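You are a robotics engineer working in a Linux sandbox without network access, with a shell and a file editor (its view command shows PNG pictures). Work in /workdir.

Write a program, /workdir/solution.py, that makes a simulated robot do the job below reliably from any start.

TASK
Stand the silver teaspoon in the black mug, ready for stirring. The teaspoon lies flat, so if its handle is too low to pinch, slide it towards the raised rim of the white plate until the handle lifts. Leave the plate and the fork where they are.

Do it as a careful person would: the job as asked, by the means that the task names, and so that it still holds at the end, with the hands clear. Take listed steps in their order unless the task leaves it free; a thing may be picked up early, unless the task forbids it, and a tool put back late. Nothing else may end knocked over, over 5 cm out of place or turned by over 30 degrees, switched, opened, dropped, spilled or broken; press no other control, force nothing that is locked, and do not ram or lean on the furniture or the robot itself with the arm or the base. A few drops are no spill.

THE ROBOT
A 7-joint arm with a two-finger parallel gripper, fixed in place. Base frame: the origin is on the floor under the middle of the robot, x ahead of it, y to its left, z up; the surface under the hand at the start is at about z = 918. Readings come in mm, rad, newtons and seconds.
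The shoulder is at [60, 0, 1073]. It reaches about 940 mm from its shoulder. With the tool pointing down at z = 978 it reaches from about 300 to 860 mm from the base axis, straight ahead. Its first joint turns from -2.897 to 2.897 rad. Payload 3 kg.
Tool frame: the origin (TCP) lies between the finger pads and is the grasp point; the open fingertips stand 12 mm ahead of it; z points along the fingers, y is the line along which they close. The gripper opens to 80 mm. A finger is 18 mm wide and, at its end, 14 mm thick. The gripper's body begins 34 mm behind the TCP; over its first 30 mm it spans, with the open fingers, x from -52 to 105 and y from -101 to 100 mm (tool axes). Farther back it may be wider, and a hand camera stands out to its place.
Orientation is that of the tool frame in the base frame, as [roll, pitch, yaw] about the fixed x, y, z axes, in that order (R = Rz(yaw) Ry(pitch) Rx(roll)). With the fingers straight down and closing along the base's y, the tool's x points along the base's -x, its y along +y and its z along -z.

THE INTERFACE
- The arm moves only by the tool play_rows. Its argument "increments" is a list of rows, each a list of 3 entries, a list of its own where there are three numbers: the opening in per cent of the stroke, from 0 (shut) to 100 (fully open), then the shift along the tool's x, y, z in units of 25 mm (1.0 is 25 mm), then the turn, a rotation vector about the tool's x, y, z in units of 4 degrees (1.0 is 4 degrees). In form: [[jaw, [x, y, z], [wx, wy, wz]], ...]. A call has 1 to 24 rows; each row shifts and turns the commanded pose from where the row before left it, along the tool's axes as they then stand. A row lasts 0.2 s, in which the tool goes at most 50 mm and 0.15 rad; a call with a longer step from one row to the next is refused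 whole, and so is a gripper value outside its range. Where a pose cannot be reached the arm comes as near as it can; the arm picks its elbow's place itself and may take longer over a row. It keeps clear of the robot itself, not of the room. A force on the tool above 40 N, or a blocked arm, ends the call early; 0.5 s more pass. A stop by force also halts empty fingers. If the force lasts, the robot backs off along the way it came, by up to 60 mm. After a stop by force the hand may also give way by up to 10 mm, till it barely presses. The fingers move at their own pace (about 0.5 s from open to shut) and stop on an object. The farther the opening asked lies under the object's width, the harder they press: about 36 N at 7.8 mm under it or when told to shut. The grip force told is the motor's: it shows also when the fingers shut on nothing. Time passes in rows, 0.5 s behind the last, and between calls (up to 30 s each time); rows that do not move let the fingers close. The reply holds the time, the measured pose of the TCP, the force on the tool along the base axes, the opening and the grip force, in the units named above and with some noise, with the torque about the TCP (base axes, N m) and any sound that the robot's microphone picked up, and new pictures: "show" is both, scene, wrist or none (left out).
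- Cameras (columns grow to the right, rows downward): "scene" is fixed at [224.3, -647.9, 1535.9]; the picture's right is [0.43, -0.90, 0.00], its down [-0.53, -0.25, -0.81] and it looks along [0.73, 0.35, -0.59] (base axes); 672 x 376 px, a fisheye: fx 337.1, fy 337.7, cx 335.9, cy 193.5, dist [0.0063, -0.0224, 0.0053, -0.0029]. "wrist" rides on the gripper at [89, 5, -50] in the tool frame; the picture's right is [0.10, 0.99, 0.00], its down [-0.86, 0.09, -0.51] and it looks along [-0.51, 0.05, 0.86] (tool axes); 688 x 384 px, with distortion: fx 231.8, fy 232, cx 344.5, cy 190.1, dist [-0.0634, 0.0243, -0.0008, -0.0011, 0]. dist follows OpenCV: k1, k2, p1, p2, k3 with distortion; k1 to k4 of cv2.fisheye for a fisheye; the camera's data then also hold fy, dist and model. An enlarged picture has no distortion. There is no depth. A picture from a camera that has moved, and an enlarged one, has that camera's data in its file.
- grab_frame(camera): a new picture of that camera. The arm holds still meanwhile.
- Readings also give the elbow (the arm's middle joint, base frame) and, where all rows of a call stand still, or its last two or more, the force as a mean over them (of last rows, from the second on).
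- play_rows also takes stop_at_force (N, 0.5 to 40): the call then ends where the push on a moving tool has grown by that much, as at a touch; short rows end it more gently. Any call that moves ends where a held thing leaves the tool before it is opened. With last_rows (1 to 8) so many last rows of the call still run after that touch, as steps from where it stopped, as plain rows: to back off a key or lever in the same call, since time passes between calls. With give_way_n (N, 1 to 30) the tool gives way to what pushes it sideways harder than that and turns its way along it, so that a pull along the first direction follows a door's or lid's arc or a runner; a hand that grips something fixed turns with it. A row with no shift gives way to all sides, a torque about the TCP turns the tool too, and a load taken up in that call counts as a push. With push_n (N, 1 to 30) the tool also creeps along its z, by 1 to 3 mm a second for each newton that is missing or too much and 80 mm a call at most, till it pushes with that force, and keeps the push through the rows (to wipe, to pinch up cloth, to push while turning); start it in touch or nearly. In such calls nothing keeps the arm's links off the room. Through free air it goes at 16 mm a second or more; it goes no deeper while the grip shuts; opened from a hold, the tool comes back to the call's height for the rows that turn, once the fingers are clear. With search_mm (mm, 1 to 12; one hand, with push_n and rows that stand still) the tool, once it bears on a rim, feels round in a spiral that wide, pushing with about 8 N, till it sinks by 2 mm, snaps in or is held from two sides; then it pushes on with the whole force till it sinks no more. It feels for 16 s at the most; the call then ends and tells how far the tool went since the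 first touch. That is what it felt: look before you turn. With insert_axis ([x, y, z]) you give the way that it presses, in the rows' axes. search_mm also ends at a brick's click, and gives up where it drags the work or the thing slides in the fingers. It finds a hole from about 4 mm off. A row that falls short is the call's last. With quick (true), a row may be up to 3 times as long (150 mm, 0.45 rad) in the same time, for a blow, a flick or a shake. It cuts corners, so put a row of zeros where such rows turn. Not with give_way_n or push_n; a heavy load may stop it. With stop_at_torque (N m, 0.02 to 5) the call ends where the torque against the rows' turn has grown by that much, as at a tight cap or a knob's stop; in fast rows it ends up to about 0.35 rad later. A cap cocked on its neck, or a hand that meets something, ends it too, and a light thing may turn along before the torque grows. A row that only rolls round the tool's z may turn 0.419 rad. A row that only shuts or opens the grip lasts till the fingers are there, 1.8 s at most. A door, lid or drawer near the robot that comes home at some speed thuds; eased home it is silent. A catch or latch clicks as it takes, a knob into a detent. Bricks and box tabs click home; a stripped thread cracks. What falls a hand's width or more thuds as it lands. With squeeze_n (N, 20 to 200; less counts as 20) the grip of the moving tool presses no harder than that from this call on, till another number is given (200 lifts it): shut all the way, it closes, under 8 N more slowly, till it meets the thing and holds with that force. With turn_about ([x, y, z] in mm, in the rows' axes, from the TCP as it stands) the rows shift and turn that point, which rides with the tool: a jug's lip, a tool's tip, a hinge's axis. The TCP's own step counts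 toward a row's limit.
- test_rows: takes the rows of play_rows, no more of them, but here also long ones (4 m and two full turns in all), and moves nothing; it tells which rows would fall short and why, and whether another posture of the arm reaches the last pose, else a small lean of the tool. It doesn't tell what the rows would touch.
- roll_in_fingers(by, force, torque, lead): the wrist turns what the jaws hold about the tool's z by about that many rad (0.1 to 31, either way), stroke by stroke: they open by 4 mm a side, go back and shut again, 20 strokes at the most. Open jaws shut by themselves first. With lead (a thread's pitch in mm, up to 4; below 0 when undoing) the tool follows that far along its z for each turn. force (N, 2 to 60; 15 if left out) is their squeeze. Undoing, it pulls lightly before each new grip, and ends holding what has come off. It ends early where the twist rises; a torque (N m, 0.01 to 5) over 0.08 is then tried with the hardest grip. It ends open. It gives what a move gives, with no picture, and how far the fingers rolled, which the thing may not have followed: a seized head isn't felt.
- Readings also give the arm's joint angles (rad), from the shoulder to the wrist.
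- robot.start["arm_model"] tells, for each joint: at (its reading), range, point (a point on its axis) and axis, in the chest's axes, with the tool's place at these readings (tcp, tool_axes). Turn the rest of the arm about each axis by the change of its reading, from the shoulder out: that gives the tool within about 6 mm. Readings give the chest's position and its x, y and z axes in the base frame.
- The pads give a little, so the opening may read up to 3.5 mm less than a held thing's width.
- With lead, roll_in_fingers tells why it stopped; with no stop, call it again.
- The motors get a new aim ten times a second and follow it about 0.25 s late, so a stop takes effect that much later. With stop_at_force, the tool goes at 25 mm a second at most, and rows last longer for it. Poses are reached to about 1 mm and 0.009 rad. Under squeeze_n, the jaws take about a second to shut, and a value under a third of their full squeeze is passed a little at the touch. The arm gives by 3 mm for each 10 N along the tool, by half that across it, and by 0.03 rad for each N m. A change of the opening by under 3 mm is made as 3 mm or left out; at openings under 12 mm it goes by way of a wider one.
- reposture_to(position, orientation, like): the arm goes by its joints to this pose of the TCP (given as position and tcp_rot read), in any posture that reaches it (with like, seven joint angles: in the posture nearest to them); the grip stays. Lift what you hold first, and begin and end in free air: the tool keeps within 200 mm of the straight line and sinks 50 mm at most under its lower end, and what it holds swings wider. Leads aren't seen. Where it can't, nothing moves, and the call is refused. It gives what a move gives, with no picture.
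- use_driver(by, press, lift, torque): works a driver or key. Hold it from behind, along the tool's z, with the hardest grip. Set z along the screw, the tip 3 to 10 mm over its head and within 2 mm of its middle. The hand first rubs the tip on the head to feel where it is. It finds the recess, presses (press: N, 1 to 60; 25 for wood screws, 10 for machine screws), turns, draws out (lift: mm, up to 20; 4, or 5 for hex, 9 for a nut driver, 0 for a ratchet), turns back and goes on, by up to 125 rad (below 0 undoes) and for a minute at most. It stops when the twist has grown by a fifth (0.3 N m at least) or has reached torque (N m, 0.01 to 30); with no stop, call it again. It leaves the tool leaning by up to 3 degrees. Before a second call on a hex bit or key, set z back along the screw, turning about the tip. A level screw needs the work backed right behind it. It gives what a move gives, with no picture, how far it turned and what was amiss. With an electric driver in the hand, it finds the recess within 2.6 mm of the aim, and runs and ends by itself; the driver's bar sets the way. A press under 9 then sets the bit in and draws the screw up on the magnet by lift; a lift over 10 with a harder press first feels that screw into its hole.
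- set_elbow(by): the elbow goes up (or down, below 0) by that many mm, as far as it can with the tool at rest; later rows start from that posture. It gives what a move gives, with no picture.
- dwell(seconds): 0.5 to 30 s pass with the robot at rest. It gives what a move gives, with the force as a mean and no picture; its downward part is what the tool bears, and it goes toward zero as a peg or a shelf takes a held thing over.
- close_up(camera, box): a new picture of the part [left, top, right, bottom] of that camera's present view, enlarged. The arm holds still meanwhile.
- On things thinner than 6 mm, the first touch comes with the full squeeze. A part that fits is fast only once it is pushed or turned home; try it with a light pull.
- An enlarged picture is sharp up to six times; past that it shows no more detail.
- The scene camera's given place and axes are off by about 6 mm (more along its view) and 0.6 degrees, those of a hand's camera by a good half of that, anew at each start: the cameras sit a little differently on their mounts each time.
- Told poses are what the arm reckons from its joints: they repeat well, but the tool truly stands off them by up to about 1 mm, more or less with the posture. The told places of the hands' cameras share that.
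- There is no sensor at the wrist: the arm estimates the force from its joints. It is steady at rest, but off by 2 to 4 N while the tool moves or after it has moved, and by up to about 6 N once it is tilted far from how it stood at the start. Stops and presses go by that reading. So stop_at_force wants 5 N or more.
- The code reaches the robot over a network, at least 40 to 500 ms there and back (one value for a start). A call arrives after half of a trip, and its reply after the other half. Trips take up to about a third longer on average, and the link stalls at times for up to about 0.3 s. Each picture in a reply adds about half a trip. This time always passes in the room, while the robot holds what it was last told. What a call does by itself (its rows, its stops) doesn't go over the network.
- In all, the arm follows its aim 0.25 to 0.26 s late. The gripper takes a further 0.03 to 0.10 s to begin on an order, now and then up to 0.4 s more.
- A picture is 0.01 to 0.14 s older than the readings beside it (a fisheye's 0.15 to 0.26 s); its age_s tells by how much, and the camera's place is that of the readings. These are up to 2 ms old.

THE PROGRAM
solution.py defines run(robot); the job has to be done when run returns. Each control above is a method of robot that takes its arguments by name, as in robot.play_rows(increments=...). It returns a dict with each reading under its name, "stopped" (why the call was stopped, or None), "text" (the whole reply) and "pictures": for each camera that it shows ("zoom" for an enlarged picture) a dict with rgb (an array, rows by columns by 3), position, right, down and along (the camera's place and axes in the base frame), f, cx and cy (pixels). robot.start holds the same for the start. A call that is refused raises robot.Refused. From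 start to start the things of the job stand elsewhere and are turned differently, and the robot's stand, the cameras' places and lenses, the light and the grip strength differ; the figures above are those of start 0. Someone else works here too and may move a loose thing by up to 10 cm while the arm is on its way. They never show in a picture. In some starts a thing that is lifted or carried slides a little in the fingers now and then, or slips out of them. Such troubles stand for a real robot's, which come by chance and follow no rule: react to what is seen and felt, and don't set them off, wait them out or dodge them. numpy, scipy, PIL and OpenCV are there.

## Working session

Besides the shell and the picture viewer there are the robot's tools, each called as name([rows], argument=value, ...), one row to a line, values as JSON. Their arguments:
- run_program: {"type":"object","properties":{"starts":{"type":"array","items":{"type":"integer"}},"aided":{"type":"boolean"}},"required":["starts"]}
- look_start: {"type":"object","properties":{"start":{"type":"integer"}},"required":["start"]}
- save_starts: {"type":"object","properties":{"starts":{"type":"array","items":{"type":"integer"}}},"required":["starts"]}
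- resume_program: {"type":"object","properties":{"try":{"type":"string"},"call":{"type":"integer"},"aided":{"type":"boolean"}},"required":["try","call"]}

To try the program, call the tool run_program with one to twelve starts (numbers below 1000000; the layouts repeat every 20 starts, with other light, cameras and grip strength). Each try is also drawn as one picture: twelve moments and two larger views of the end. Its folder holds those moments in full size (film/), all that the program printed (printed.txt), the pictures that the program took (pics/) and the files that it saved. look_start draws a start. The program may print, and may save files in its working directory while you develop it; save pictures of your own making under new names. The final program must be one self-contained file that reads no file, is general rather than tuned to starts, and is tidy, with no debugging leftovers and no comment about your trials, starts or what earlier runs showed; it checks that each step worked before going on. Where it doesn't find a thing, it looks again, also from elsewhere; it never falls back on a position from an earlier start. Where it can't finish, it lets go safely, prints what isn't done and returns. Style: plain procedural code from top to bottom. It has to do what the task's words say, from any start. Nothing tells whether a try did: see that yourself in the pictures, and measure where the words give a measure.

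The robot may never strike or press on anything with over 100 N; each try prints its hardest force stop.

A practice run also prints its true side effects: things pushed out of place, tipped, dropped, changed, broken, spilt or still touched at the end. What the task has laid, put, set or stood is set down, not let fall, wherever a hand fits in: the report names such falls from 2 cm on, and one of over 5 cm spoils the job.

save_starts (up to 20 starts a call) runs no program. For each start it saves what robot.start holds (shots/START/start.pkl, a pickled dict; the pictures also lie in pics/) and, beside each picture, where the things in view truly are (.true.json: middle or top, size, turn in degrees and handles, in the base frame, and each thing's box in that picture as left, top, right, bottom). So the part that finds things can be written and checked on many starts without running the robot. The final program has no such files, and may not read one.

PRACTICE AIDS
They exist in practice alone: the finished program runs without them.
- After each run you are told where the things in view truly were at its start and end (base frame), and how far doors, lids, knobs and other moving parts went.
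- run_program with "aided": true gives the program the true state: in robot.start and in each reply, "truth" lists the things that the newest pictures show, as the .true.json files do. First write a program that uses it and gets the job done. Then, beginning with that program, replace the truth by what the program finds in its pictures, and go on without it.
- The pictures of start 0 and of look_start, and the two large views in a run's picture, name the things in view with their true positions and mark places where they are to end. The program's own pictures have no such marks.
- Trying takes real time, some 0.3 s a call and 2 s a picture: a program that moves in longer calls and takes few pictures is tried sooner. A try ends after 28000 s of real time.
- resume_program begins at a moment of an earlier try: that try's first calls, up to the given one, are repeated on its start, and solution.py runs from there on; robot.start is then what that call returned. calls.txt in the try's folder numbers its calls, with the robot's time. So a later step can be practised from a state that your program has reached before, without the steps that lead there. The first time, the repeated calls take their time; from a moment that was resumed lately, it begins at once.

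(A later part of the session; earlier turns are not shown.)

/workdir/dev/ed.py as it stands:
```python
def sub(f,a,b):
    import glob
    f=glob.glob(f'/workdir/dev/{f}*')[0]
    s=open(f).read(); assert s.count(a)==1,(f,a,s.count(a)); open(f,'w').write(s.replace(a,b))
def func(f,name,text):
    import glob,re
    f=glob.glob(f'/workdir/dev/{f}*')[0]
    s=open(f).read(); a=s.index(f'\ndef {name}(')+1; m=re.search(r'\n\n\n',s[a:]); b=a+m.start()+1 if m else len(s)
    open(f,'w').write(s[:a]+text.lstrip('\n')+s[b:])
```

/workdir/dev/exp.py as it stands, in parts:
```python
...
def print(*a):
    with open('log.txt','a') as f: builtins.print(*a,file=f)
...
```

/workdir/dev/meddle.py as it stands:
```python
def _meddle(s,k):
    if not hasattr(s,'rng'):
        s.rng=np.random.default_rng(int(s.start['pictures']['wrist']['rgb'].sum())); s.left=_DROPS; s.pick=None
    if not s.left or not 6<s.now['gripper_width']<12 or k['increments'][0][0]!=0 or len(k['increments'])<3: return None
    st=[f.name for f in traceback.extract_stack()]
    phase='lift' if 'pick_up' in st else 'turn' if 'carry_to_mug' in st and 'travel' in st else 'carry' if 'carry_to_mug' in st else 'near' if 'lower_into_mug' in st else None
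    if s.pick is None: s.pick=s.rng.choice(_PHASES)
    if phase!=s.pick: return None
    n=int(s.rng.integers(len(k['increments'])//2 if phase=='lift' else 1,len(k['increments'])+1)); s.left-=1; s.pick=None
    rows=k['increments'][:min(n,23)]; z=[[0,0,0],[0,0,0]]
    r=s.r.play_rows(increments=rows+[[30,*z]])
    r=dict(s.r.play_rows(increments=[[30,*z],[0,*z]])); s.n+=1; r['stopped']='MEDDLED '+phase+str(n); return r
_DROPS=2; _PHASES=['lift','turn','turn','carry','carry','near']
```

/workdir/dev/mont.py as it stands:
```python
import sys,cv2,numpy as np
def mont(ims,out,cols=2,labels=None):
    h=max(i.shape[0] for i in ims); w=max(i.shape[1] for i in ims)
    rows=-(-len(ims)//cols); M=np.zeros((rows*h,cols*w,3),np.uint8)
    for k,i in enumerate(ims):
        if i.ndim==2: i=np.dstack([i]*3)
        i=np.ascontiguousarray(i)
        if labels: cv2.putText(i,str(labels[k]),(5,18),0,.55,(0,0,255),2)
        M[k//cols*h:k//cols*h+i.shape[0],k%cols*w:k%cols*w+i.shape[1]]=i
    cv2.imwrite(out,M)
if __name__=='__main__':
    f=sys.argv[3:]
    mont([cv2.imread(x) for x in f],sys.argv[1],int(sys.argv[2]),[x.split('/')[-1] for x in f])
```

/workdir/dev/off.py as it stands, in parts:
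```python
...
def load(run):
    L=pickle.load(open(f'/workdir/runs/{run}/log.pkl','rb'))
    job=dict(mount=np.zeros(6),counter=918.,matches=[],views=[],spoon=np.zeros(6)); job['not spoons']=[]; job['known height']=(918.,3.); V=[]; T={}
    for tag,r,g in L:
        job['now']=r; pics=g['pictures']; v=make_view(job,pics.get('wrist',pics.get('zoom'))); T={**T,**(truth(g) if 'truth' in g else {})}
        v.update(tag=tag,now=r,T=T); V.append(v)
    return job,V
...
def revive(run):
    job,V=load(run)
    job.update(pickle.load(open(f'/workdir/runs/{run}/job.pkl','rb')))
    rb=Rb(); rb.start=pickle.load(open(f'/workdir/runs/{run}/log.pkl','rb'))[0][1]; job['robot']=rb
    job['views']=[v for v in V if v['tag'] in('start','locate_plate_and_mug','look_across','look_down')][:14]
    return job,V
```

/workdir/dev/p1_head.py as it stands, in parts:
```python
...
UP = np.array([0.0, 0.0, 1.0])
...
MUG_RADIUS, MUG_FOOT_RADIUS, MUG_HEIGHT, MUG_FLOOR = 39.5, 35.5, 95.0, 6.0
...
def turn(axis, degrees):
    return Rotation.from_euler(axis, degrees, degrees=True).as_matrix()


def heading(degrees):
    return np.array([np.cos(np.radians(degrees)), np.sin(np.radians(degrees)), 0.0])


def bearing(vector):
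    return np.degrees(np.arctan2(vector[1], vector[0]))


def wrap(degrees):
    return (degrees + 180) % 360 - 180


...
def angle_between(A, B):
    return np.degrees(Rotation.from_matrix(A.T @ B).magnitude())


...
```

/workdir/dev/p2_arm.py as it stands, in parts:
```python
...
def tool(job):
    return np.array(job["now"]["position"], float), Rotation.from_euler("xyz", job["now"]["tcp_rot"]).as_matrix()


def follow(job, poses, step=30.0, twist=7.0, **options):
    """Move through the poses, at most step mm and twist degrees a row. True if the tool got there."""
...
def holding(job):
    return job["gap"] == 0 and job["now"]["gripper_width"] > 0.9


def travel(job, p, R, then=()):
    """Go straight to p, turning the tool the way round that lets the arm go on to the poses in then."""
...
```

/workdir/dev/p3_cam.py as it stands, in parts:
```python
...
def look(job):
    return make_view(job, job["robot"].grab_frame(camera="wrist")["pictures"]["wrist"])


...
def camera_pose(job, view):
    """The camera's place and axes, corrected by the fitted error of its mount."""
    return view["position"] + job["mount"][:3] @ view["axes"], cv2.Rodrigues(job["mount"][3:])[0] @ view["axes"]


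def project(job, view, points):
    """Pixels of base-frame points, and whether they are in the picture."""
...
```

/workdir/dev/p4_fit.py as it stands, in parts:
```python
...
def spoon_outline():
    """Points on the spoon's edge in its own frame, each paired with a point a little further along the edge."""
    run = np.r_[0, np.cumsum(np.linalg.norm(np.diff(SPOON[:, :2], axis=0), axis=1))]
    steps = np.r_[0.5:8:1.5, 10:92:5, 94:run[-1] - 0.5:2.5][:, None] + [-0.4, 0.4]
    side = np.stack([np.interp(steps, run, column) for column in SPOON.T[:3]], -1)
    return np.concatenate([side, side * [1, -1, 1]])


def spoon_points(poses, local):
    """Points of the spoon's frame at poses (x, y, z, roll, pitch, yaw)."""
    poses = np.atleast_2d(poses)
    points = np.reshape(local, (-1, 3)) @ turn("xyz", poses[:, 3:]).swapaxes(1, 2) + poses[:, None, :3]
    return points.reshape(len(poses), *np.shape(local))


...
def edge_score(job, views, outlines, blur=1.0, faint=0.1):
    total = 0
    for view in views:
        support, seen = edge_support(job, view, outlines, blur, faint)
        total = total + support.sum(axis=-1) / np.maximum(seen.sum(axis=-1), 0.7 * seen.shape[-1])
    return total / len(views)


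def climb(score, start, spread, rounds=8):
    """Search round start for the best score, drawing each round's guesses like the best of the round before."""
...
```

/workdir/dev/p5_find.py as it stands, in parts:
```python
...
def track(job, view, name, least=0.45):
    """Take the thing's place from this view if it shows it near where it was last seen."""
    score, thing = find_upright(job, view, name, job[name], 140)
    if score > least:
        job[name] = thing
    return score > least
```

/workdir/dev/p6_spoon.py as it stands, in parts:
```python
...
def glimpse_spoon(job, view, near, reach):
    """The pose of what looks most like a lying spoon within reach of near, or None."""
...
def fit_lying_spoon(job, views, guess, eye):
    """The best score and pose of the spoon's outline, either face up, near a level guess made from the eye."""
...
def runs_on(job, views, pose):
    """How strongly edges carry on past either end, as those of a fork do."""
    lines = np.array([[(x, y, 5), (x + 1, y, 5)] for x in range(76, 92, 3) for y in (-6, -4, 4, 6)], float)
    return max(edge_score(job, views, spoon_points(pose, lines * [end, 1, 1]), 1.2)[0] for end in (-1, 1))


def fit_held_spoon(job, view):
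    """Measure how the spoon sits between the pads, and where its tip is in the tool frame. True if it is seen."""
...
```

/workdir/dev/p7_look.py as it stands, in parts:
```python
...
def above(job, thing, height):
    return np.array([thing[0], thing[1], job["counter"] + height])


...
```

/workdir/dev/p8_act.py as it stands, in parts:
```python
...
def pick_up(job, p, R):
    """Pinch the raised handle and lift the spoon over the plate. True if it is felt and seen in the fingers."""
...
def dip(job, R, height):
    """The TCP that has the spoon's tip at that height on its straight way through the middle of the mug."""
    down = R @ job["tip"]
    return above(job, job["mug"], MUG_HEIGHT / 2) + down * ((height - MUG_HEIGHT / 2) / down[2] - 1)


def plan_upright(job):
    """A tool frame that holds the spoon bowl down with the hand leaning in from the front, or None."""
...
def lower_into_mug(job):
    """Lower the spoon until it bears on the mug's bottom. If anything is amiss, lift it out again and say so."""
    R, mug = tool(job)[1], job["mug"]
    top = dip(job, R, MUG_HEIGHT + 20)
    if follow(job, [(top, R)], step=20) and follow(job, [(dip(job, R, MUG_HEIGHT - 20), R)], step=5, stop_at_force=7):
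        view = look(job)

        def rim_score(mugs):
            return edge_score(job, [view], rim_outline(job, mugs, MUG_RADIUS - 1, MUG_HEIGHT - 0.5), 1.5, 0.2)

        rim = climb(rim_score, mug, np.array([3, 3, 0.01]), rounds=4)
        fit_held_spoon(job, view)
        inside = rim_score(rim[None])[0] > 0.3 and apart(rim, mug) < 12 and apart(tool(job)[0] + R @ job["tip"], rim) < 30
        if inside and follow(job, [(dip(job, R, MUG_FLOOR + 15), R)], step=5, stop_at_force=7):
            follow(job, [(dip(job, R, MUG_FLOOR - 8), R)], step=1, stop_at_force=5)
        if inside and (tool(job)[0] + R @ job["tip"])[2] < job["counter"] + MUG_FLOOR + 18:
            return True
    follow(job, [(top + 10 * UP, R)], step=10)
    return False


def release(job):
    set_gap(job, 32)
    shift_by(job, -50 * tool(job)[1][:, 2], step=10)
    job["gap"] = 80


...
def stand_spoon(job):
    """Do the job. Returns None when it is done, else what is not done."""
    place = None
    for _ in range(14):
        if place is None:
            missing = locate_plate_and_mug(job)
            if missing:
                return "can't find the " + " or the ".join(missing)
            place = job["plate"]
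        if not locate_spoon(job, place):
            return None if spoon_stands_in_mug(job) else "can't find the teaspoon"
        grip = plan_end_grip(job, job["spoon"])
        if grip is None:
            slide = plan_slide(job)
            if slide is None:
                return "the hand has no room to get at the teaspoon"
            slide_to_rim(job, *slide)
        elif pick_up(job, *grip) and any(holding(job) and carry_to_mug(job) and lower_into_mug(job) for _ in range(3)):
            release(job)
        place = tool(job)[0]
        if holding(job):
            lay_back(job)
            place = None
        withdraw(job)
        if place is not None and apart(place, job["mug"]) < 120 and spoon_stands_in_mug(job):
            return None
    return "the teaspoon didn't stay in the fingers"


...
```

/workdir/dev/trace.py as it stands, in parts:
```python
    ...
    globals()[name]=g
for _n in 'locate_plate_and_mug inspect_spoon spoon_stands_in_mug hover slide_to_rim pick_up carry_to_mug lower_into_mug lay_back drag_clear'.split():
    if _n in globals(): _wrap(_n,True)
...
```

```bash
cd /workdir; cat > dev/brief.py <<'E'
import sys,re
for run in sys.argv[1:]:
    print('=====',run); 
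    for l in open(f'{run}/log.txt'):
        l=re.sub(r'\s+',' ',l.strip()); l=re.sub(r'q=\[[^\]]*\]','',l); l=re.sub(r'\[\d+\.\ds\]','',l) if 'plan_' not in l else l
        l=l.replace('the force on the tool changed by as much as was ask','force').replace('stopped in row','r').replace('; the commanded pose is','').replace('.0,',',').replace('.0]',']')
        if l[0]=='>' or re.match(r'- (calibrate|find_upright|glimpse_spoon \[|runs_on -?0\.0|follow|plan_upright R)|< (hover \[|locate_plate_and_mug \(\))',l): continue
        if re.match('< (slide_to_rim|pick_up|carry|lower)',l): l=l.split(' true')[0]
        if l.startswith('shut'): l=l.split('[')[0]
        print(l,end='\n' if l[0]=='<' else ' ')
    print()
E
python dev/brief.py runs/015_start{41,51,59,36,48} | cut -c1-420
```

```text
===== runs/015_start41
- fit_lying_spoon (0.48,[503.2 180.6 917.9 -4. -0.5 7.3]) < inspect_spoon True w=80.0 h=160.7  true [501, 179, 924] 7.0 0 
- plan_slide ([508.9 182.1 932. ],R,24.00,[503.2 180.6 917.5 -4. -0.5 7.3],[431.6 193.1 923.5 -4. 7.5 -10. ],0) STOP 22 r 17: force [-1.8, -0.1, 6.2] [509.6, 183.2, 929.1] 24.0 - touch_down -0.34 shut 24 4.5  < slide_to_rim None w=23.7 h=25.3 
- fit_lying_spoon (0.52,[431. 194.7 923.7 -8.3 7.6 -10.9]) < inspect_spoon True w=79.7 h=160.7  true [430, 194, 931] -11.0 10 
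shut 39 9.3  STOP 40 r 5: the held thing left the tool [0.3, 0.6, 1.7] [400.5, 199.5, 982.7] 0.0 < pick_up False w=0.0 h=71.8 
- fit_lying_spoon (0.52,[426.9 195.1 924.2 5.7 6.8 -11.6]) < inspect_spoon True w=80.0 h=160.7  true [427, 193, 930] -12.0 11 
shut 55 9.3  STOP 56 r 5: the held thing left the tool [1, -0.7, 1.1] [392.8, 200.2, 977] 0.0 < pick_up False w=0.0 h=66.2 
- fit_lying_spoon (0.51,[425.6 193.2 922.8 -1.2 6.6 -12.2]) < inspect_spoon True w=80.0 h=160.3  true [425, 192, 930] -12.0 7 
shut 71 9.3  STOP 72 r 7: the held thing left the tool [0.6, -0.5, 1.7] [408.4, 196.9, 998.5] 0.0 < pick_up False w=0.0 h=87.7 
- fit_lying_spoon (0.51,[430.7 191.5 922.7 0.9 6.9 -11.7]) < inspect_spoon True w=80.0 h=160.1  true [430, 190, 930] -12.0 8 
shut 87 9.3  - fit_held_spoon True [-52.3 -0.6 90.5 -0.7 44.7] [91. -1. 82.] w=9.3 < pick_up True w=9.3 h=150.5 
- fit_held_spoon True [-51.6 -1.2 87.4 0.1 45.4] [89. 1. 83.] w=9.3 < carry_to_mug True w=9.3 h=236.5 
- fit_held_spoon True [-52.3 0.4 90.3 1. 45.4] [90. 2. 83.] w=9.3 STOP 97 r 24: force [1.9, -1.1, 0.7] [602.7, 635.8, 1037.7] 9.3 < lower_into_mug True w=9.3 h=126.9 
- standing_score 0.71 < spoon_stands_in_mug True w=80.0 h=240.5  true [613, 640, 981] -152.0 67

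===== runs/015_start51
- fit_lying_spoon (0.48,[507.1 107.9 921.6 -4.3 -0.4 1.4]) < inspect_spoon True w=80.1 h=159.8  true [505, 108, 929] 1.0 0 
- plan_slide ([513. 108.8 936.2],R,24.00,[507.1 107.9 921.7 -4.3 -0.4 1.4],[440.5 138.3 927.8 -4.3 7.5 -25. ],0) STOP 21 r 16: force [-0.5, -1.7, -1.3] [512.7, 108.5, 933.7] 23.4 - touch_down 0.07 shut 23 4.5  < slide_to_rim None w=23.8 h=25.1 
- fit_lying_spoon (0.39,[434.6 141.1 929.5 -4.1 3.6 -24.4]) < inspect_spoon True w=79.4 h=160.4  true [440, 139, 935] -25.0 8 
shut 38 9.4  - fit_held_spoon True [-57.4 0.7 97.5 -0.6 41.8] [99. -1. 81.] w=9.4 < pick_up True w=9.4 h=149.8 
- fit_held_spoon True [-58.8 -1.2 87.5 -0.3 43.8] [97. 0. 85.] w=9.4 - fit_held_spoon True [-58.5 -0.7 92.8 -0.7 43.8] [96. -1. 85.] w=9.4 < carry_to_mug True w=9.4 h=241.8 
- fit_held_spoon True [-60.6 -0.5 89.6 -0.2 46.7] [94. -0. 91.] w=9.4 < lower_into_mug False w=9.4 h=252.3 
- fit_held_spoon True [-60.9 -1. 92. -0.5 46.4] [94. 0. 91.] w=9.4 STOP 52 r 4: the held thing left the tool [-1.3, -0.3, -2.7] [464.4, 330.5, 1159.5] 0.0 SOUND 52 ['heard: thud'] < carry_to_mug False w=0.0 h=244.0 
- fit_lying_spoon (0.54,[ 517.6 418.6 915.4 -5.6 0.1 -112.5]) < inspect_spoon True w=80.1 h=160.4  true [518, 418, 923] -114.0 13 
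- plan_slide ([516.3 412.6 929.7],R,24.00,[ 517.6 418.6 915.3 -5.6 0.1 -112.5],[476.4 173.8 927.7 -5.6 7.5 -65. ],0) [0.9s] STOP 66 r 16: force [-1.2, 0.5, -0.1] [516.4, 412.8, 927.6] 23.8 - touch_down 0.03 shut 68 4.5  STOP 70 r 11: the held thing left the tool [-0.2, 0.2, -1.7] [485.6, 229.9, 955.4] 0.0 < slide_to_rim None w=24.1 h=40.1 
- fit_lying_spoon (0.42,[ 470.2 270.8 916.4 1.4 -0.6 -135.4]) < inspect_spoon True w=80.1 h=159.9  true [472, 272, 923] -135.0 18 
- plan_slide ([465.8 266.9 930.2],R,24.00,[ 470.2 270.8 915.8 1.4 -0.6 -135.4],[470.8 180.9 927.6 1.4 7.5 -65. ],0) STOP 83 r 17: force [-1.2, -0.8, 0.8] [465.6, 267.5, 927.7] 23.8 - touch_down 0.16 shut 85 4.5  < slide_to_rim None w=23.4 h=25.5 
- fit_lying_spoon (0.51,[470.9 181.5 925.8 1.6 7. -61.3]) < inspect_spoon True w=79.8 h=161.1  true [470, 182, 935] -61.0 8 
shut 101 9.1  - fit_held_spoon True [-50.7 0.1 97.4 -1.3 42.5] [93. -2. 77.] w=9.1 < pick_up True w=9.1 h=150.2 
- fit_held_spoon True [-49.4 -1.9 79.9 0.7 41.5] [93. 2. 75.] w=9.1 - fit_held_spoon True [-53.2 -0.8 87.1 -0.6 47. ] [88. -1. 86.] w=9.1 - fit_held_spoon True [-54.1 -0.3 84.6 0. 48.3] [87. -0. 89.] w=9.1 STOP 111 r 4: the held thing left the tool [-1.7, 0.7, -2.4] [459.8, 337.7, 1153.9] 0.0 SOUND 111 ['heard: thud'] < carry_to_mug False w=0.0 h=238.5 
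- fit_lying_spoon (0.54,[ 518.3 443. 933.2 178.7 2.6 -114.8]) < inspect_spoon True w=79.8 h=159.5  true [520, 444, 923] -114.0 176 
- plan_slide ([530.9 470.4 931.9],R,41.85,[538.9 441.3 929.3 178.7 2.6 -74.8],[472.4 176.1 938.5 178.7 5.5 -65. ],0) [1.1s] STOP 125 r 17: force [-0.2, -1.5, 0.3] [532.7, 471.1, 929.6] 41.6 - touch_down -0.10 shut 127 2.1  < slide_to_rim None w=23.4 h=31.6 
- fit_lying_spoon (0.48,[464.9 171.6 926.2 1.8 5.8 -80.9]) < inspect_spoon True w=79.4 h=159.7  true [463, 171, 935] -79.0 9 
shut 144 9.1  - fit_held_spoon True [-54.1 -0.4 90.5 -1.2 45.2] [91. -2. 84.] w=9.1 < pick_up True w=9.1 h=150.6 
- fit_held_spoon True [-53.8 -0.9 88.4 -1.6 45.7] [90. -3. 85.] w=9.1 - fit_held_spoon True [-54.8 -0.8 85.4 -1. 48.4] [87. -2. 90.] w=9.1 < carry_to_mug True w=9.1 h=237.3 
- fit_held_spoon True [-53.7 0.7 95.3 -1.4 44.5] [92. -3. 83.] w=9.1 STOP 156 r 22: force [-0.3, 0.9, -0.8] [406.4, 541.7, 1041.4] 9.1 < lower_into_mug True w=9.1 h=126.1 
- standing_score 1.00 < spoon_stands_in_mug True w=79.4 h=240.0  true [411, 546, 986] -120.0 68

===== runs/015_start59
- fit_lying_spoon (0.57,[ 607.7 -446.8 922.9 -1.4 0.2 -6.9]) < inspect_spoon True w=80.1 h=159.9  true [607, -447, 927] -7.0 0 
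- plan_slide ([ 613.7 -447.2 936.7],R,24.00,[ 607.7 -446.8 922.3 -1.4 0.2 -6.9],[ 534.9 -439.9 928.6 -1.4 7.5 -5. ],0) [1.5s] - touch_down 0.00 shut 22 4.8  < slide_to_rim None w=23.8 h=21.0 
- fit_lying_spoon (0.54,[ 534.1 -439.6 928.8 -1.6 7.2 -5.3]) < inspect_spoon True w=80.1 h=159.5  true [535, -440, 933] -5.0 7 
shut 37 8.7  STOP 38 r 5: the held thing left the tool [0.7, -0.1, -1.2] [499.5, -435.9, 981.2] 0.0 < pick_up False w=0.0 h=65.0 
- fit_lying_spoon (0.52,[ 529.5 -438.7 928.9 1.7 6.7 -4.9]) < inspect_spoon True w=79.8 h=160.4  true [530, -440, 933] -5.0 8 
shut 53 8.7  - fit_held_spoon True [-53.7 -0.3 91.6 -0.1 46.7] [89. 0. 86.] w=8.4 < pick_up True w=8.4 h=150.3 
STOP 58 r 12: the held thing left the tool [0.8, -0.6, 0.3] [666.9, -182, 1139] 0.0 < carry_to_mug False w=0.0 h=222.8 
- fit_lying_spoon (0.55,[ 714.4 -158.2 916.2 11.5 -0.3 -140.4]) < inspect_spoon True w=79.8 h=160.4  true [715, -157, 921] -140.0 18 
- plan_slide ([ 708.5 -160.3 930.4],R,24.00,[ 714.4 -158.2 916.2 11.5 -0.3 -140.4],[ 578.3 -380.6 928.4 11.5 7.5 -65. ],0) [1.6s] - touch_down 0.00 shut 71 4.5  < slide_to_rim None w=23.8 h=25.6 
- fit_lying_spoon (0.48,[ 581.7 -374.6 927.9 10.9 6.8 -52.8]) < inspect_spoon True w=79.5 h=159.1  true [581, -377, 934] -53.0 20 
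shut 88 9.2  - fit_held_spoon True [-52. -0.5 103.3 0.4 45.5] [89. 3. 83.] w=9.2 < pick_up True w=9.2 h=150.2 
- fit_held_spoon True [-51.4 -0.9 108.4 0. 44.7] [90. 3. 82.] w=9.2 < carry_to_mug True w=9.2 h=235.8 
- fit_held_spoon True [-52. -0.5 111.8 -0. 44.7] [90. 3. 82.] w=9.2 STOP 98 r 20: force [2.6, 0.7, 1.1] [709.4, 34, 1042.8] 9.2 < lower_into_mug True w=9.2 h=126.9 
- standing_score 0.82 < spoon_stands_in_mug True w=80.1 h=240.8  true [719, 38, 984] -157.0 67

===== runs/015_start36
- fit_lying_spoon (0.54,[494.7 41.3 918.1 -3.1 0.5 -6. ]) < inspect_spoon True w=80.0 h=159.2  true [495, 42, 922] -6.0 0 
- plan_slide ([500.8 41.3 930.2],R,24.00,[494.7 41.3 915.8 -3.1 0.5 -6. ],[440. 88.7 921.9 -3.1 7.5 -40. ],0) STOP 21 r 16: force [-1.5, -0.1, -0.2] [501.8, 41.2, 926.9] 24.1 - touch_down -0.91 shut 23 4.4  < slide_to_rim None w=24.4 h=25.3 
- fit_lying_spoon (0.50,[440.1 90.4 923.2 1.5 7.2 -40.2]) < inspect_spoon True w=79.6 h=160.1  true [441, 90, 928] -40.0 8 
shut 38 8.7  - fit_held_spoon True [-53.8 0. 90.6 -0.7 47.2] [88. -1. 87.] w=8.7 < pick_up True w=8.7 h=150.3 
STOP 42 r 13: the held thing left the tool [0.4, -1.7, 0.3] [509.4, 332.2, 1141.4] 0.0 < carry_to_mug False w=0.0 h=232.4 
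- fit_lying_spoon (0.47,[ 556.4 361.2 909.2 13.1 0.7 -125.9]) < inspect_spoon True w=79.9 h=159.2  true [556, 362, 916] -125.0 18 
- plan_slide ([550.8 357.6 923.4],R,41.85,[552.8 363.9 909.3 13.1 0.7 -85.9],[462.3 108.9 921.3 13.1 7.5 -65. ],0) STOP 54 r 16: force [0.1, -1.1, 2.4] [548.9, 357.9, 920.6] 41.9 - touch_down -0.48 shut 56 1.7  < slide_to_rim None w=23.7 h=27.5 
- fit_lying_spoon (0.54,[456.5 104.8 915.6 -9.4 1. -85.1]) - runs_on 0.17 < inspect_spoon True w=79.8 h=159.3  true [454, 104, 928] -80.0 10 
- plan_slide ([458.7 98.8 938.7],R,24.00,[456.5 104.8 924.6 -9.4 1. -85.1],[463.3 106.4 921.2 -9.4 7.5 -65. ],0) STOP 71 r 17: force [0.2, -1.4, 3.6] [458.7, 98.5, 935.9] 24.0 - touch_down -1.14 shut 73 4.7  < slide_to_rim None w=23.7 h=28.5 
- fit_lying_spoon (0.55,[465.3 105.2 922.1 -2.5 8.4 -66. ]) < inspect_spoon True w=79.7 h=160.8  true [467, 106, 928] -66.0 7 
shut 88 8.6  - fit_held_spoon True [-52.8 -0. 87.2 -0.7 47.8] [87. -2. 87.] w=8.6 < pick_up True w=8.6 h=149.8 
- fit_held_spoon True [-53.4 -0.6 90.6 -0.3 48. ] [87. 0. 88.] w=8.6 < carry_to_mug True w=8.6 h=237.2 
- fit_held_spoon True [-52.7 -0. 91.9 -1. 48. ] [86. -2. 88.] w=8.6 STOP 98 r 21: force [0.4, -1, 0] [505.6, 493.8, 1035.7] 8.6 < lower_into_mug True w=8.6 h=128.1 
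- standing_score 1.00 < spoon_stands_in_mug True w=79.7 h=240.2  true [514, 500, 980] -132.0 68

===== runs/015_start48
- fit_lying_spoon (0.60,[443.8 254.9 922.4 -3.1 0.3 2.6]) < inspect_spoon True w=80.0 h=159.4  true [443, 255, 930] 3.0 0 
- plan_slide ([449.8 255.8 936.9],R,24.00,[443.8 254.9 922.5 -3.1 0.3 2.6],[370.9 261.4 928.7 -3.1 7.5 -5. ],0) STOP 22 r 15: force [-1.6, -0.3, 1] [450.2, 256.2, 935.6] 24.2 - touch_down 0.92 shut 24 4.4  < slide_to_rim None w=23.6 h=25.9 
- fit_lying_spoon (0.58,[369.7 261.9 928.8 -2.2 7.6 -5.9]) < inspect_spoon True w=80.0 h=160.4  true [370, 262, 936] -6.0 7 
shut 39 9.2  STOP 40 r 11: the held thing left the tool [0.4, -0.4, 0.2] [391.1, 261.6, 1066.5] 0.0 < pick_up False w=0.0 h=150.0 
- fit_lying_spoon (0.58,[361.7 265. 928.8 -2.1 7.6 -7.5]) < inspect_spoon True w=79.8 h=160.0  true [362, 265, 936] -7.0 7 
shut 53 9.2  - fit_held_spoon True [-54.9 -0.2 86.1 0. 46.1] [91. -0. 86.] w=9.2 < pick_up True w=9.2 h=150.5 
- fit_held_spoon True [-54.2 -0.4 84.4 0.3 45.6] [91. 1. 85.] w=9.2 < carry_to_mug True w=9.2 h=238.3 
- fit_held_spoon True [-54.7 -0.2 86. 0.4 45.3] [92. 1. 85.] w=9.2 STOP 63 r 19: force [0.5, 0.4, 1.8] [427.7, 590.9, 1045.2] 9.2 < lower_into_mug True w=9.2 h=128.7 
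- standing_score 0.99 < spoon_stands_in_mug True w=80.0 h=240.2  true [431, 597, 987] -129.0 67 
```

```bash
cd /workdir; grep -A14 "> carry_to_mug" runs/015_start51/log.txt | cut -c1-170 | grep -v "calibrate\|glimpse\|runs_on"; cat > dev/t2.py <<'E'
import pickle,glob,numpy as np
for r in sorted(glob.glob('runs/01[345]*')):
    L=pickle.load(open(r+'/log.pkl','rb')); t=open(r+'/log.txt').read()
    f=[(n['grasp_force'],n['gripper_width']) for tag,n,g in L if tag=='pick_up']
    if f: print(r,t.count('held thing left'),f, [l.split('(')[1][:4] for l in t.split('> carry_to_mug')[-1].split('< carry')[0].split('\n') if 'find_upright' in l])
E
python dev/t2.py
cat > dev/t.py <<'E'
exec(open('/workdir/dev/off.py').read())
job,V=revive('015_start51')
W=[v for v in V if v['tag'] in('carry_to_mug','lower_into_mug')][:6]
mont([v['rgb'] for v in W],'/tmp/a.png',2,[v['tag'] for v in W])
E
python dev/t.py
```

```text
 > carry_to_mug t=71.3
   - plan_upright R  
   - find_upright mug (0.19,[408.27 549.52   1.03])  
   - fit_held_spoon True [-58.8  -1.2  87.5  -0.3  43.8] [97.  0. 85.] w=9.4 
   - plan_upright R  
   - find_upright mug (0.59,[402.76 528.64   0.99])  
   - fit_held_spoon True [-58.5  -0.7  92.8  -0.7  43.8] [96. -1. 85.] w=9.4 
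 < carry_to_mug True w=9.4 h=241.8 q=[ 1.  -0.4 -0.3  2.5  0.3  0.4 -0.6] true [456.0, 321.0, 1100.0] -131.0 86 
 > lower_into_mug t=82.2
   - fit_held_spoon True [-60.6  -0.5  89.6  -0.2  46.7] [94. -0. 91.] w=9.4 
 < lower_into_mug False w=9.4 h=252.3 q=[ 1.  -0.   0.   2.1  0.1  0.3 -0.1] true [407.0, 537.0, 1060.0] -131.0 86 
 > carry_to_mug t=90.2
   - plan_upright R  
   - find_upright mug (0.35,[403.62 528.44   1.01])  
   - fit_held_spoon True [-60.9  -1.   92.   -0.5  46.4] [94.  0. 91.] w=9.4 
   - plan_upright R  
   STOP 52 stopped in row 4: the held thing left the tool; the commanded pose is  [-1.3, -0.3, -2.7] [464.4, 330.5, 1159.5] 0.0
   SOUND 52 ['heard: thud']
   - follow False [464.4, 330.5, 1159.5] q=[ 0.9 -0.4 -0.3  2.5  0.3  0.4 -0.6] 
 < carry_to_mug False w=0.0 h=244.0 q=[ 0.9 -0.4 -0.3  2.5  0.3  0.4 -0.6] true [434.0, 405.0, 1103.0] -123.0 83 
 > inspect_spoon t=95.0
   - fit_lying_spoon (0.54,[ 517.6  418.6  915.4   -5.6    0.1 -112.5])  
--
 > carry_to_mug t=187.5
   - plan_upright R  
   - find_upright mug (0.25,[407.57 547.06   1.02])  
   - fit_held_spoon True [-49.4  -1.9  79.9   0.7  41.5] [93.  2. 75.] w=9.1 
   - plan_upright R  
   - find_upright mug (0.59,[402.67 529.52   1.  ])  
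   - fit_held_spoon True [-53.2  -0.8  87.1  -0.6  47. ] [88. -1. 86.] w=9.1 
   - plan_upright R  
   - find_upright mug (0.26,[408.52 550.19   1.02])  
   - fit_held_spoon True [-54.1  -0.3  84.6   0.   48.3] [87. -0. 89.] w=9.1 
   - plan_upright R  
   STOP 111 stopped in row 4: the held thing left the tool; the commanded pose is  [-1.7, 0.7, -2.4] [459.8, 337.7, 1153.9] 0.0
   SOUND 111 ['heard: thud']
   - follow False [459.8, 337.7, 1153.9] q=[ 0.1 -0.4  0.5  2.4  0.8  0.6 -0.9] 
 < carry_to_mug False w=0.0 h=238.5 q=[ 0.1 -0.4  0.5  2.4  0.8  0.6 -0.9] true [435.0, 405.0, 1103.0] -116.0 84 [0.9s]
--
 > carry_to_mug t=274.1
   - plan_upright R  
   - find_upright mug (0.35,[402.62 529.35   1.  ])  
   - fit_held_spoon True [-53.8  -0.9  88.4  -1.6  45.7] [90. -3. 85.] w=9.1 
   - plan_upright R  
   - find_upright mug (0.61,[402.74 529.23   0.99])  
   - fit_held_spoon True [-54.8  -0.8  85.4  -1.   48.4] [87. -2. 90.] w=9.1 
 < carry_to_mug True w=9.1 h=237.3 q=[-1.8  0.5  2.4  2.5 -0.2  0.4 -0.2] true [456.0, 318.0, 1103.0] -107.0 85 
 > lower_into_mug t=285.0
   - fit_held_spoon True [-53.7   0.7  95.3  -1.4  44.5] [92. -3. 83.] w=9.1 
   STOP 156 stopped in row 22: the force on the tool changed by as much as was ask [-0.3, 0.9, -0.8] [406.4, 541.7, 1041.4] 9.1
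   - follow False [406.4, 541.7, 1041.4] q=[-1.4 -0.2  2.5  2.2  0.6  0.1 -0.5] 
 < lower_into_mug True w=9.1 h=126.1 q=[-1.4 -0.2  2.5  2.2  0.6  0.1 -0.5] true [402.0, 530.0, 1064.0] -106.0 85 
 > spoon_stands_in_mug t=302.2
   - find_upright mug (0.62,[403.19 527.7    0.99])  
runs/013_start22 0 [(22.1, 8.6)] ['0.49']
runs/013_start24 0 [(21.3, 8.7)] ['0.55']
runs/013_start36 1 [(45.0, 9.3)] []
runs/014_start40 0 [(27.2, 9.3)] ['0.37', '0.62']
runs/014_start43 0 [(36.8, 9.2)] ['0.45', '0.61']
runs/014_start45 0 [(39.2, 9.2)] ['0.58']
runs/014_start46 0 [(30.9, 9.2)] ['0.45', '0.68']
runs/014_start53 2 [(40.9, 9.2)] ['0.56']
runs/015_start36 1 [(45.2, 8.7), (45.2, 8.6)] ['0.50']
runs/015_start41 3 [(23.5, 9.3)] ['0.60']
runs/015_start47 0 [(30.6, 8.7)] ['0.21', '0.57']
runs/015_start48 1 [(34.5, 9.2)] ['0.46']
runs/015_start49 0 [(21.5, 9.4)] ['0.47']
runs/015_start50 0 [(36.3, 9.3)] ['0.51']
runs/015_start51 3 [(25.4, 9.4), (25.4, 9.1), (25.1, 9.1)] ['0.35', '0.61']
runs/015_start52 0 [(22.7, 9.3)] ['0.39', '0.61']
runs/015_start54 0 [(29.1, 9.2)] ['0.37', '0.61']
runs/015_start55 0 [(31.9, 9.4)] ['0.46']
runs/015_start58 0 [(28.4, 9.2)] ['0.58']
runs/015_start59 2 [(31.8, 8.4), (31.8, 9.2)] ['0.57']
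```

View /tmp/a.png

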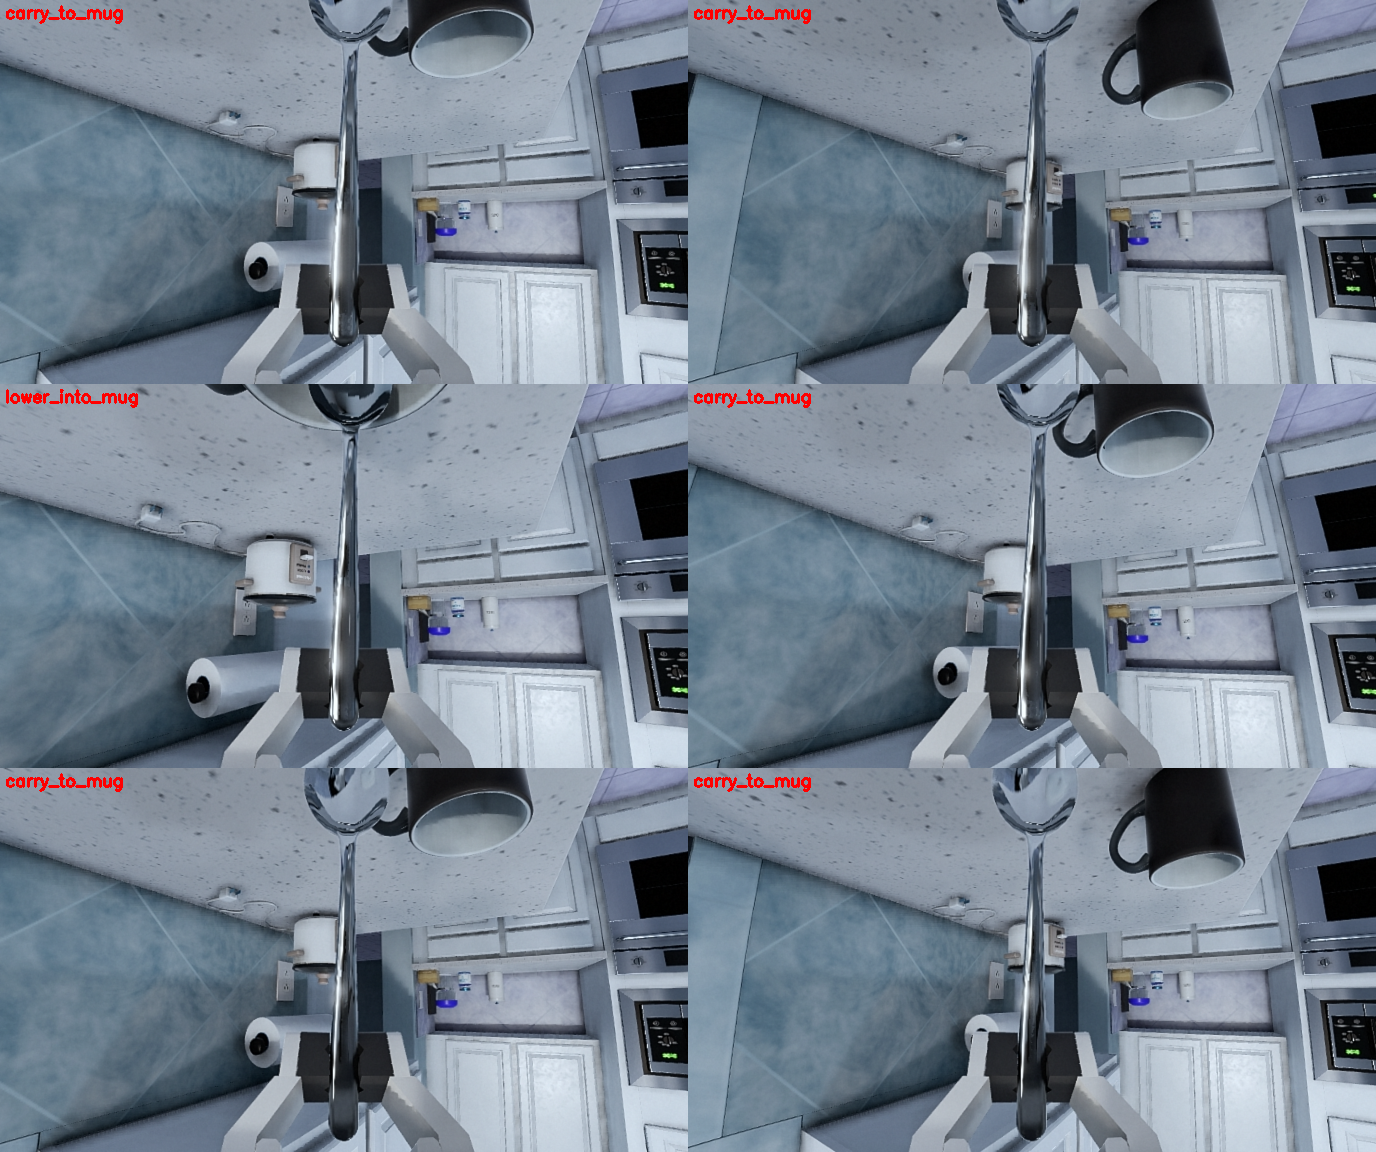

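```bash
cd /workdir; cat > dev/t.py <<'E'
exec(open('/workdir/dev/ed.py').read())
func('p8','carry_to_mug','''
def face_mug(job):
    """Turn the spoon bowl down over the plate and stop where the camera takes in the whole mug. True if it is seen."""
    for short in (210, 290):
        R = plan_upright(job)
        if R is None or angle_between(R, tool(job)[1]) > 45 and not travel(job, above(job, job["plate"], 185), R):
            return False
        lookout = above(job, job["mug"], MUG_HEIGHT + 20) - short * heading(bearing(job["mug"] - job["plate"]))
        if not (holding(job) and follow(job, [(lookout - R @ job["tip"], R)], step=25) and holding(job)):
            return False
        view = look(job)
        if track(job, view, "mug"):
            return fit_held_spoon(job, view)
    return False


def carry_to_mug(job):
    """Bring the spoon's tip over the mug, and aim anew if the spoon has shifted in the fingers."""
    for _ in range(4):
        R, tip = plan_upright(job), job["tip"]
        if R is None or not follow(job, [(dip(job, R, MUG_HEIGHT + 20), R)], step=25):
            return False
        if not (holding(job) and fit_held_spoon(job, look(job))):
            return False
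        if np.linalg.norm(tip - job["tip"]) < 10:
            return True
    return False
''')
sub('p8','(dip(job, R, MUG_HEIGHT - 20), R)','(dip(job, R, MUG_HEIGHT - 40), R)')
sub('p8','''        elif pick_up(job, *grip) and any(holding(job) and carry_to_mug(job) and lower_into_mug(job) for _ in range(3)):
            release(job)
''','''        elif pick_up(job, *grip):
            if any(holding(job) and face_mug(job) and carry_to_mug(job) and lower_into_mug(job) for _ in range(2)):
                release(job)
''')
sub('trace','pick_up carry_to_mug','pick_up face_mug carry_to_mug')
sub('meddle',"""'turn' if 'carry_to_mug' in st and 'travel' in st else 'carry' if 'carry_to_mug' in st else 'near' if 'lower_into_mug' in st""","""'turn' if 'face_mug' in st and 'travel' in st else 'carry' if 'face_mug' in st else 'near' if 'carry_to_mug' in st""")
sub('meddle',"['lift','turn','turn','carry','carry','near']","['lift','turn','turn','carry','near','near']")
sub('brief','pick_up|carry','pick_up|face|carry')
E
python dev/t.py
cat > dev/lying.py <<'E'
exec(open('/workdir/dev/off.py').read())
from multiprocessing import Pool
cv2.setNumThreads(1)
def one(run):
    job,V=revive(run); out=[]
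    for k in range(len(V)-3):
        if V[k+1]['tag']=='zoom' and V[k+3]['tag']=='zoom' and (not out or k>=out[-1][1]+4):
            T=V[k+3]['T']; s=T['teaspoon']; c=np.array(s['centre']); job['not spoons']=[]
            if 'side plate' in T: job['plate'][:2]=T['side plate']['centre'][:2]
            g=glimpse_spoon(job,V[k],c,190)
            if g is None: out.append((run,k,'none')); continue
            sc,pose=fit_lying_spoon(job,[V[k+1],V[k+3]],g,camera_pose(job,V[k])[0])
            mid=spoon_points(pose,(0,0,6.8))[0]; tilt=np.degrees(np.arccos(turn('xyz',pose[3:])[2,2]))
            e=mid-c; e[2]-=job['counter']-T['mug']['foot_top_z'][0]
            out.append((run,k,round(float(sc),2),e.round(1),round(float(wrap(pose[5]-s['yaw'])),1),round(float(tilt)),s['tilt'],pose[3:].round(),round(float(runs_on(job,[V[k+1],V[k+3]],pose)),2)))
    return out
runs=[r.split('/')[-1] for p in sys.argv[1:] for r in sorted(glob.glob('runs/'+p))]
R=sum(Pool(2).map(one,runs,1),[])
for r in R:
    if r[2]=='none' or np.linalg.norm(r[3])>3.5 or abs(r[4])>2 or r[2]<.42 or abs(r[5]-r[6])>30 or r[-1]>.12: print(*r)
E=np.array([[*r[3],r[4]] for r in R if r[2]!='none']); print(len(E),np.median(E,0),np.percentile(abs(E),90,axis=0))
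E
time python dev/lying.py '01[345]*'
```

```text
013_start36 11 0.42 [-1.2  0.5  3.8] 0.5 13 10 [ -9.   9. -38.] 0.0
014_start46 11 0.45 [ 1.6 -0.4 -3.7] 1.2 6 7 [-4.  5. -3.] 0.01
015_start36 11 0.42 [ 0.6 -0.9  0.1] -0.6 163 8 [197.   2. -41.] -0.0
015_start36 22 0.54 [ 4.4  0.  -5.2] -4.8 10 10 [ -9.   2. -85.] 0.12
015_start47 11 0.44 [ 1.5  0.4 -6.6] -0.6 2 7 [ -0.   2. -26.] 0.02
015_start51 11 0.41 [-0.1 -1.  -1. ] -2.1 158 8 [202.   1. -27.] 0.01
015_start51 42 0.54 [-2.  -0.5  4.3] -0.6 174 176 [ 174.    1. -115.] -0.01
015_start51 47 0.49 [ 4.5  0.  -6.3] -4.0 4 9 [  3.   3. -83.] -0.01
015_start59 22 0.52 [-2.8  1.1  3.1] -3.3 3 18 [   3.   -2. -143.] 0.0
67 [0.6 0.3 0.  0.1] [2.   1.34 2.98 0.6 ]
real	0m37.194s
user	1m9.381s
sys	0m0.785s
```

```bash
cd /workdir; cat > dev/t2.py <<'E'
exec(open('/workdir/dev/off.py').read())
ims=[]
for run,k in (('015_start36',11),('015_start36',22),('015_start47',11),('015_start51',11)):
    job,V=revive(run); T=V[k+3]['T']; s=T['teaspoon']; c=np.array(s['centre']); job['not spoons']=[]
    g=glimpse_spoon(job,V[k],c,190); W=[V[k+1],V[k+3]]
    sc,pose=fit_lying_spoon(job,W,g,camera_pose(job,V[k])[0])
    score=lambda P: edge_score(job,W,spoon_points(P,spoon_outline()),1.2)
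    t=climb(score,np.r_[c-6.8*UP,0,7.5,s['yaw']],np.array([1,1,1,4,.5,.5]))
    print(g,sc,pose,score(t),t)
    for v in W:
        im=v['rgb'].copy()
        for P,col in ((pose,(255,0,0)),(t,(0,200,0))):
            px=project(job,v,spoon_points(P,spoon_outline())[0,:,0])[0]
            for u in px: cv2.circle(im,tuple(np.round(u).astype(int).tolist()),1,col,-1)
        m=px.mean(0); ims.append(cv2.getRectSubPix(im,(340,340),tuple(m.tolist())))
mont(ims,'/tmp/a.png',4)
E
python dev/t2.py
```

```text
[443.    94.   913.57   0.     0.   -44.  ] 0.42178829837672727 [440.46  87.47 933.16 196.61   1.8  -40.57] [0.5] [439.97  90.39 922.44   0.59   7.12 -40.32]
[458.   106.   913.57   0.     0.   -84.  ] 0.5374831202517711 [457.23 104.1  914.71  -9.48   1.6  -84.75] [0.54] [452.13 104.17 922.68  -7.67   7.89 -80.19]
[397.   176.   928.76   0.     0.   -20.  ] 0.4428956352745678 [400.27 180.53 929.39  -0.07   2.2  -25.61] [0.52] [398.92 181.16 935.26  -0.31   6.9  -25.76]
[438.   135.   921.27   0.     0.   -20.  ] 0.4054687379072729 [438.88 135.59 940.5  202.4    1.34 -27.09] [0.48] [440.16 139.05 927.14   0.77   6.86 -24.6 ]
```

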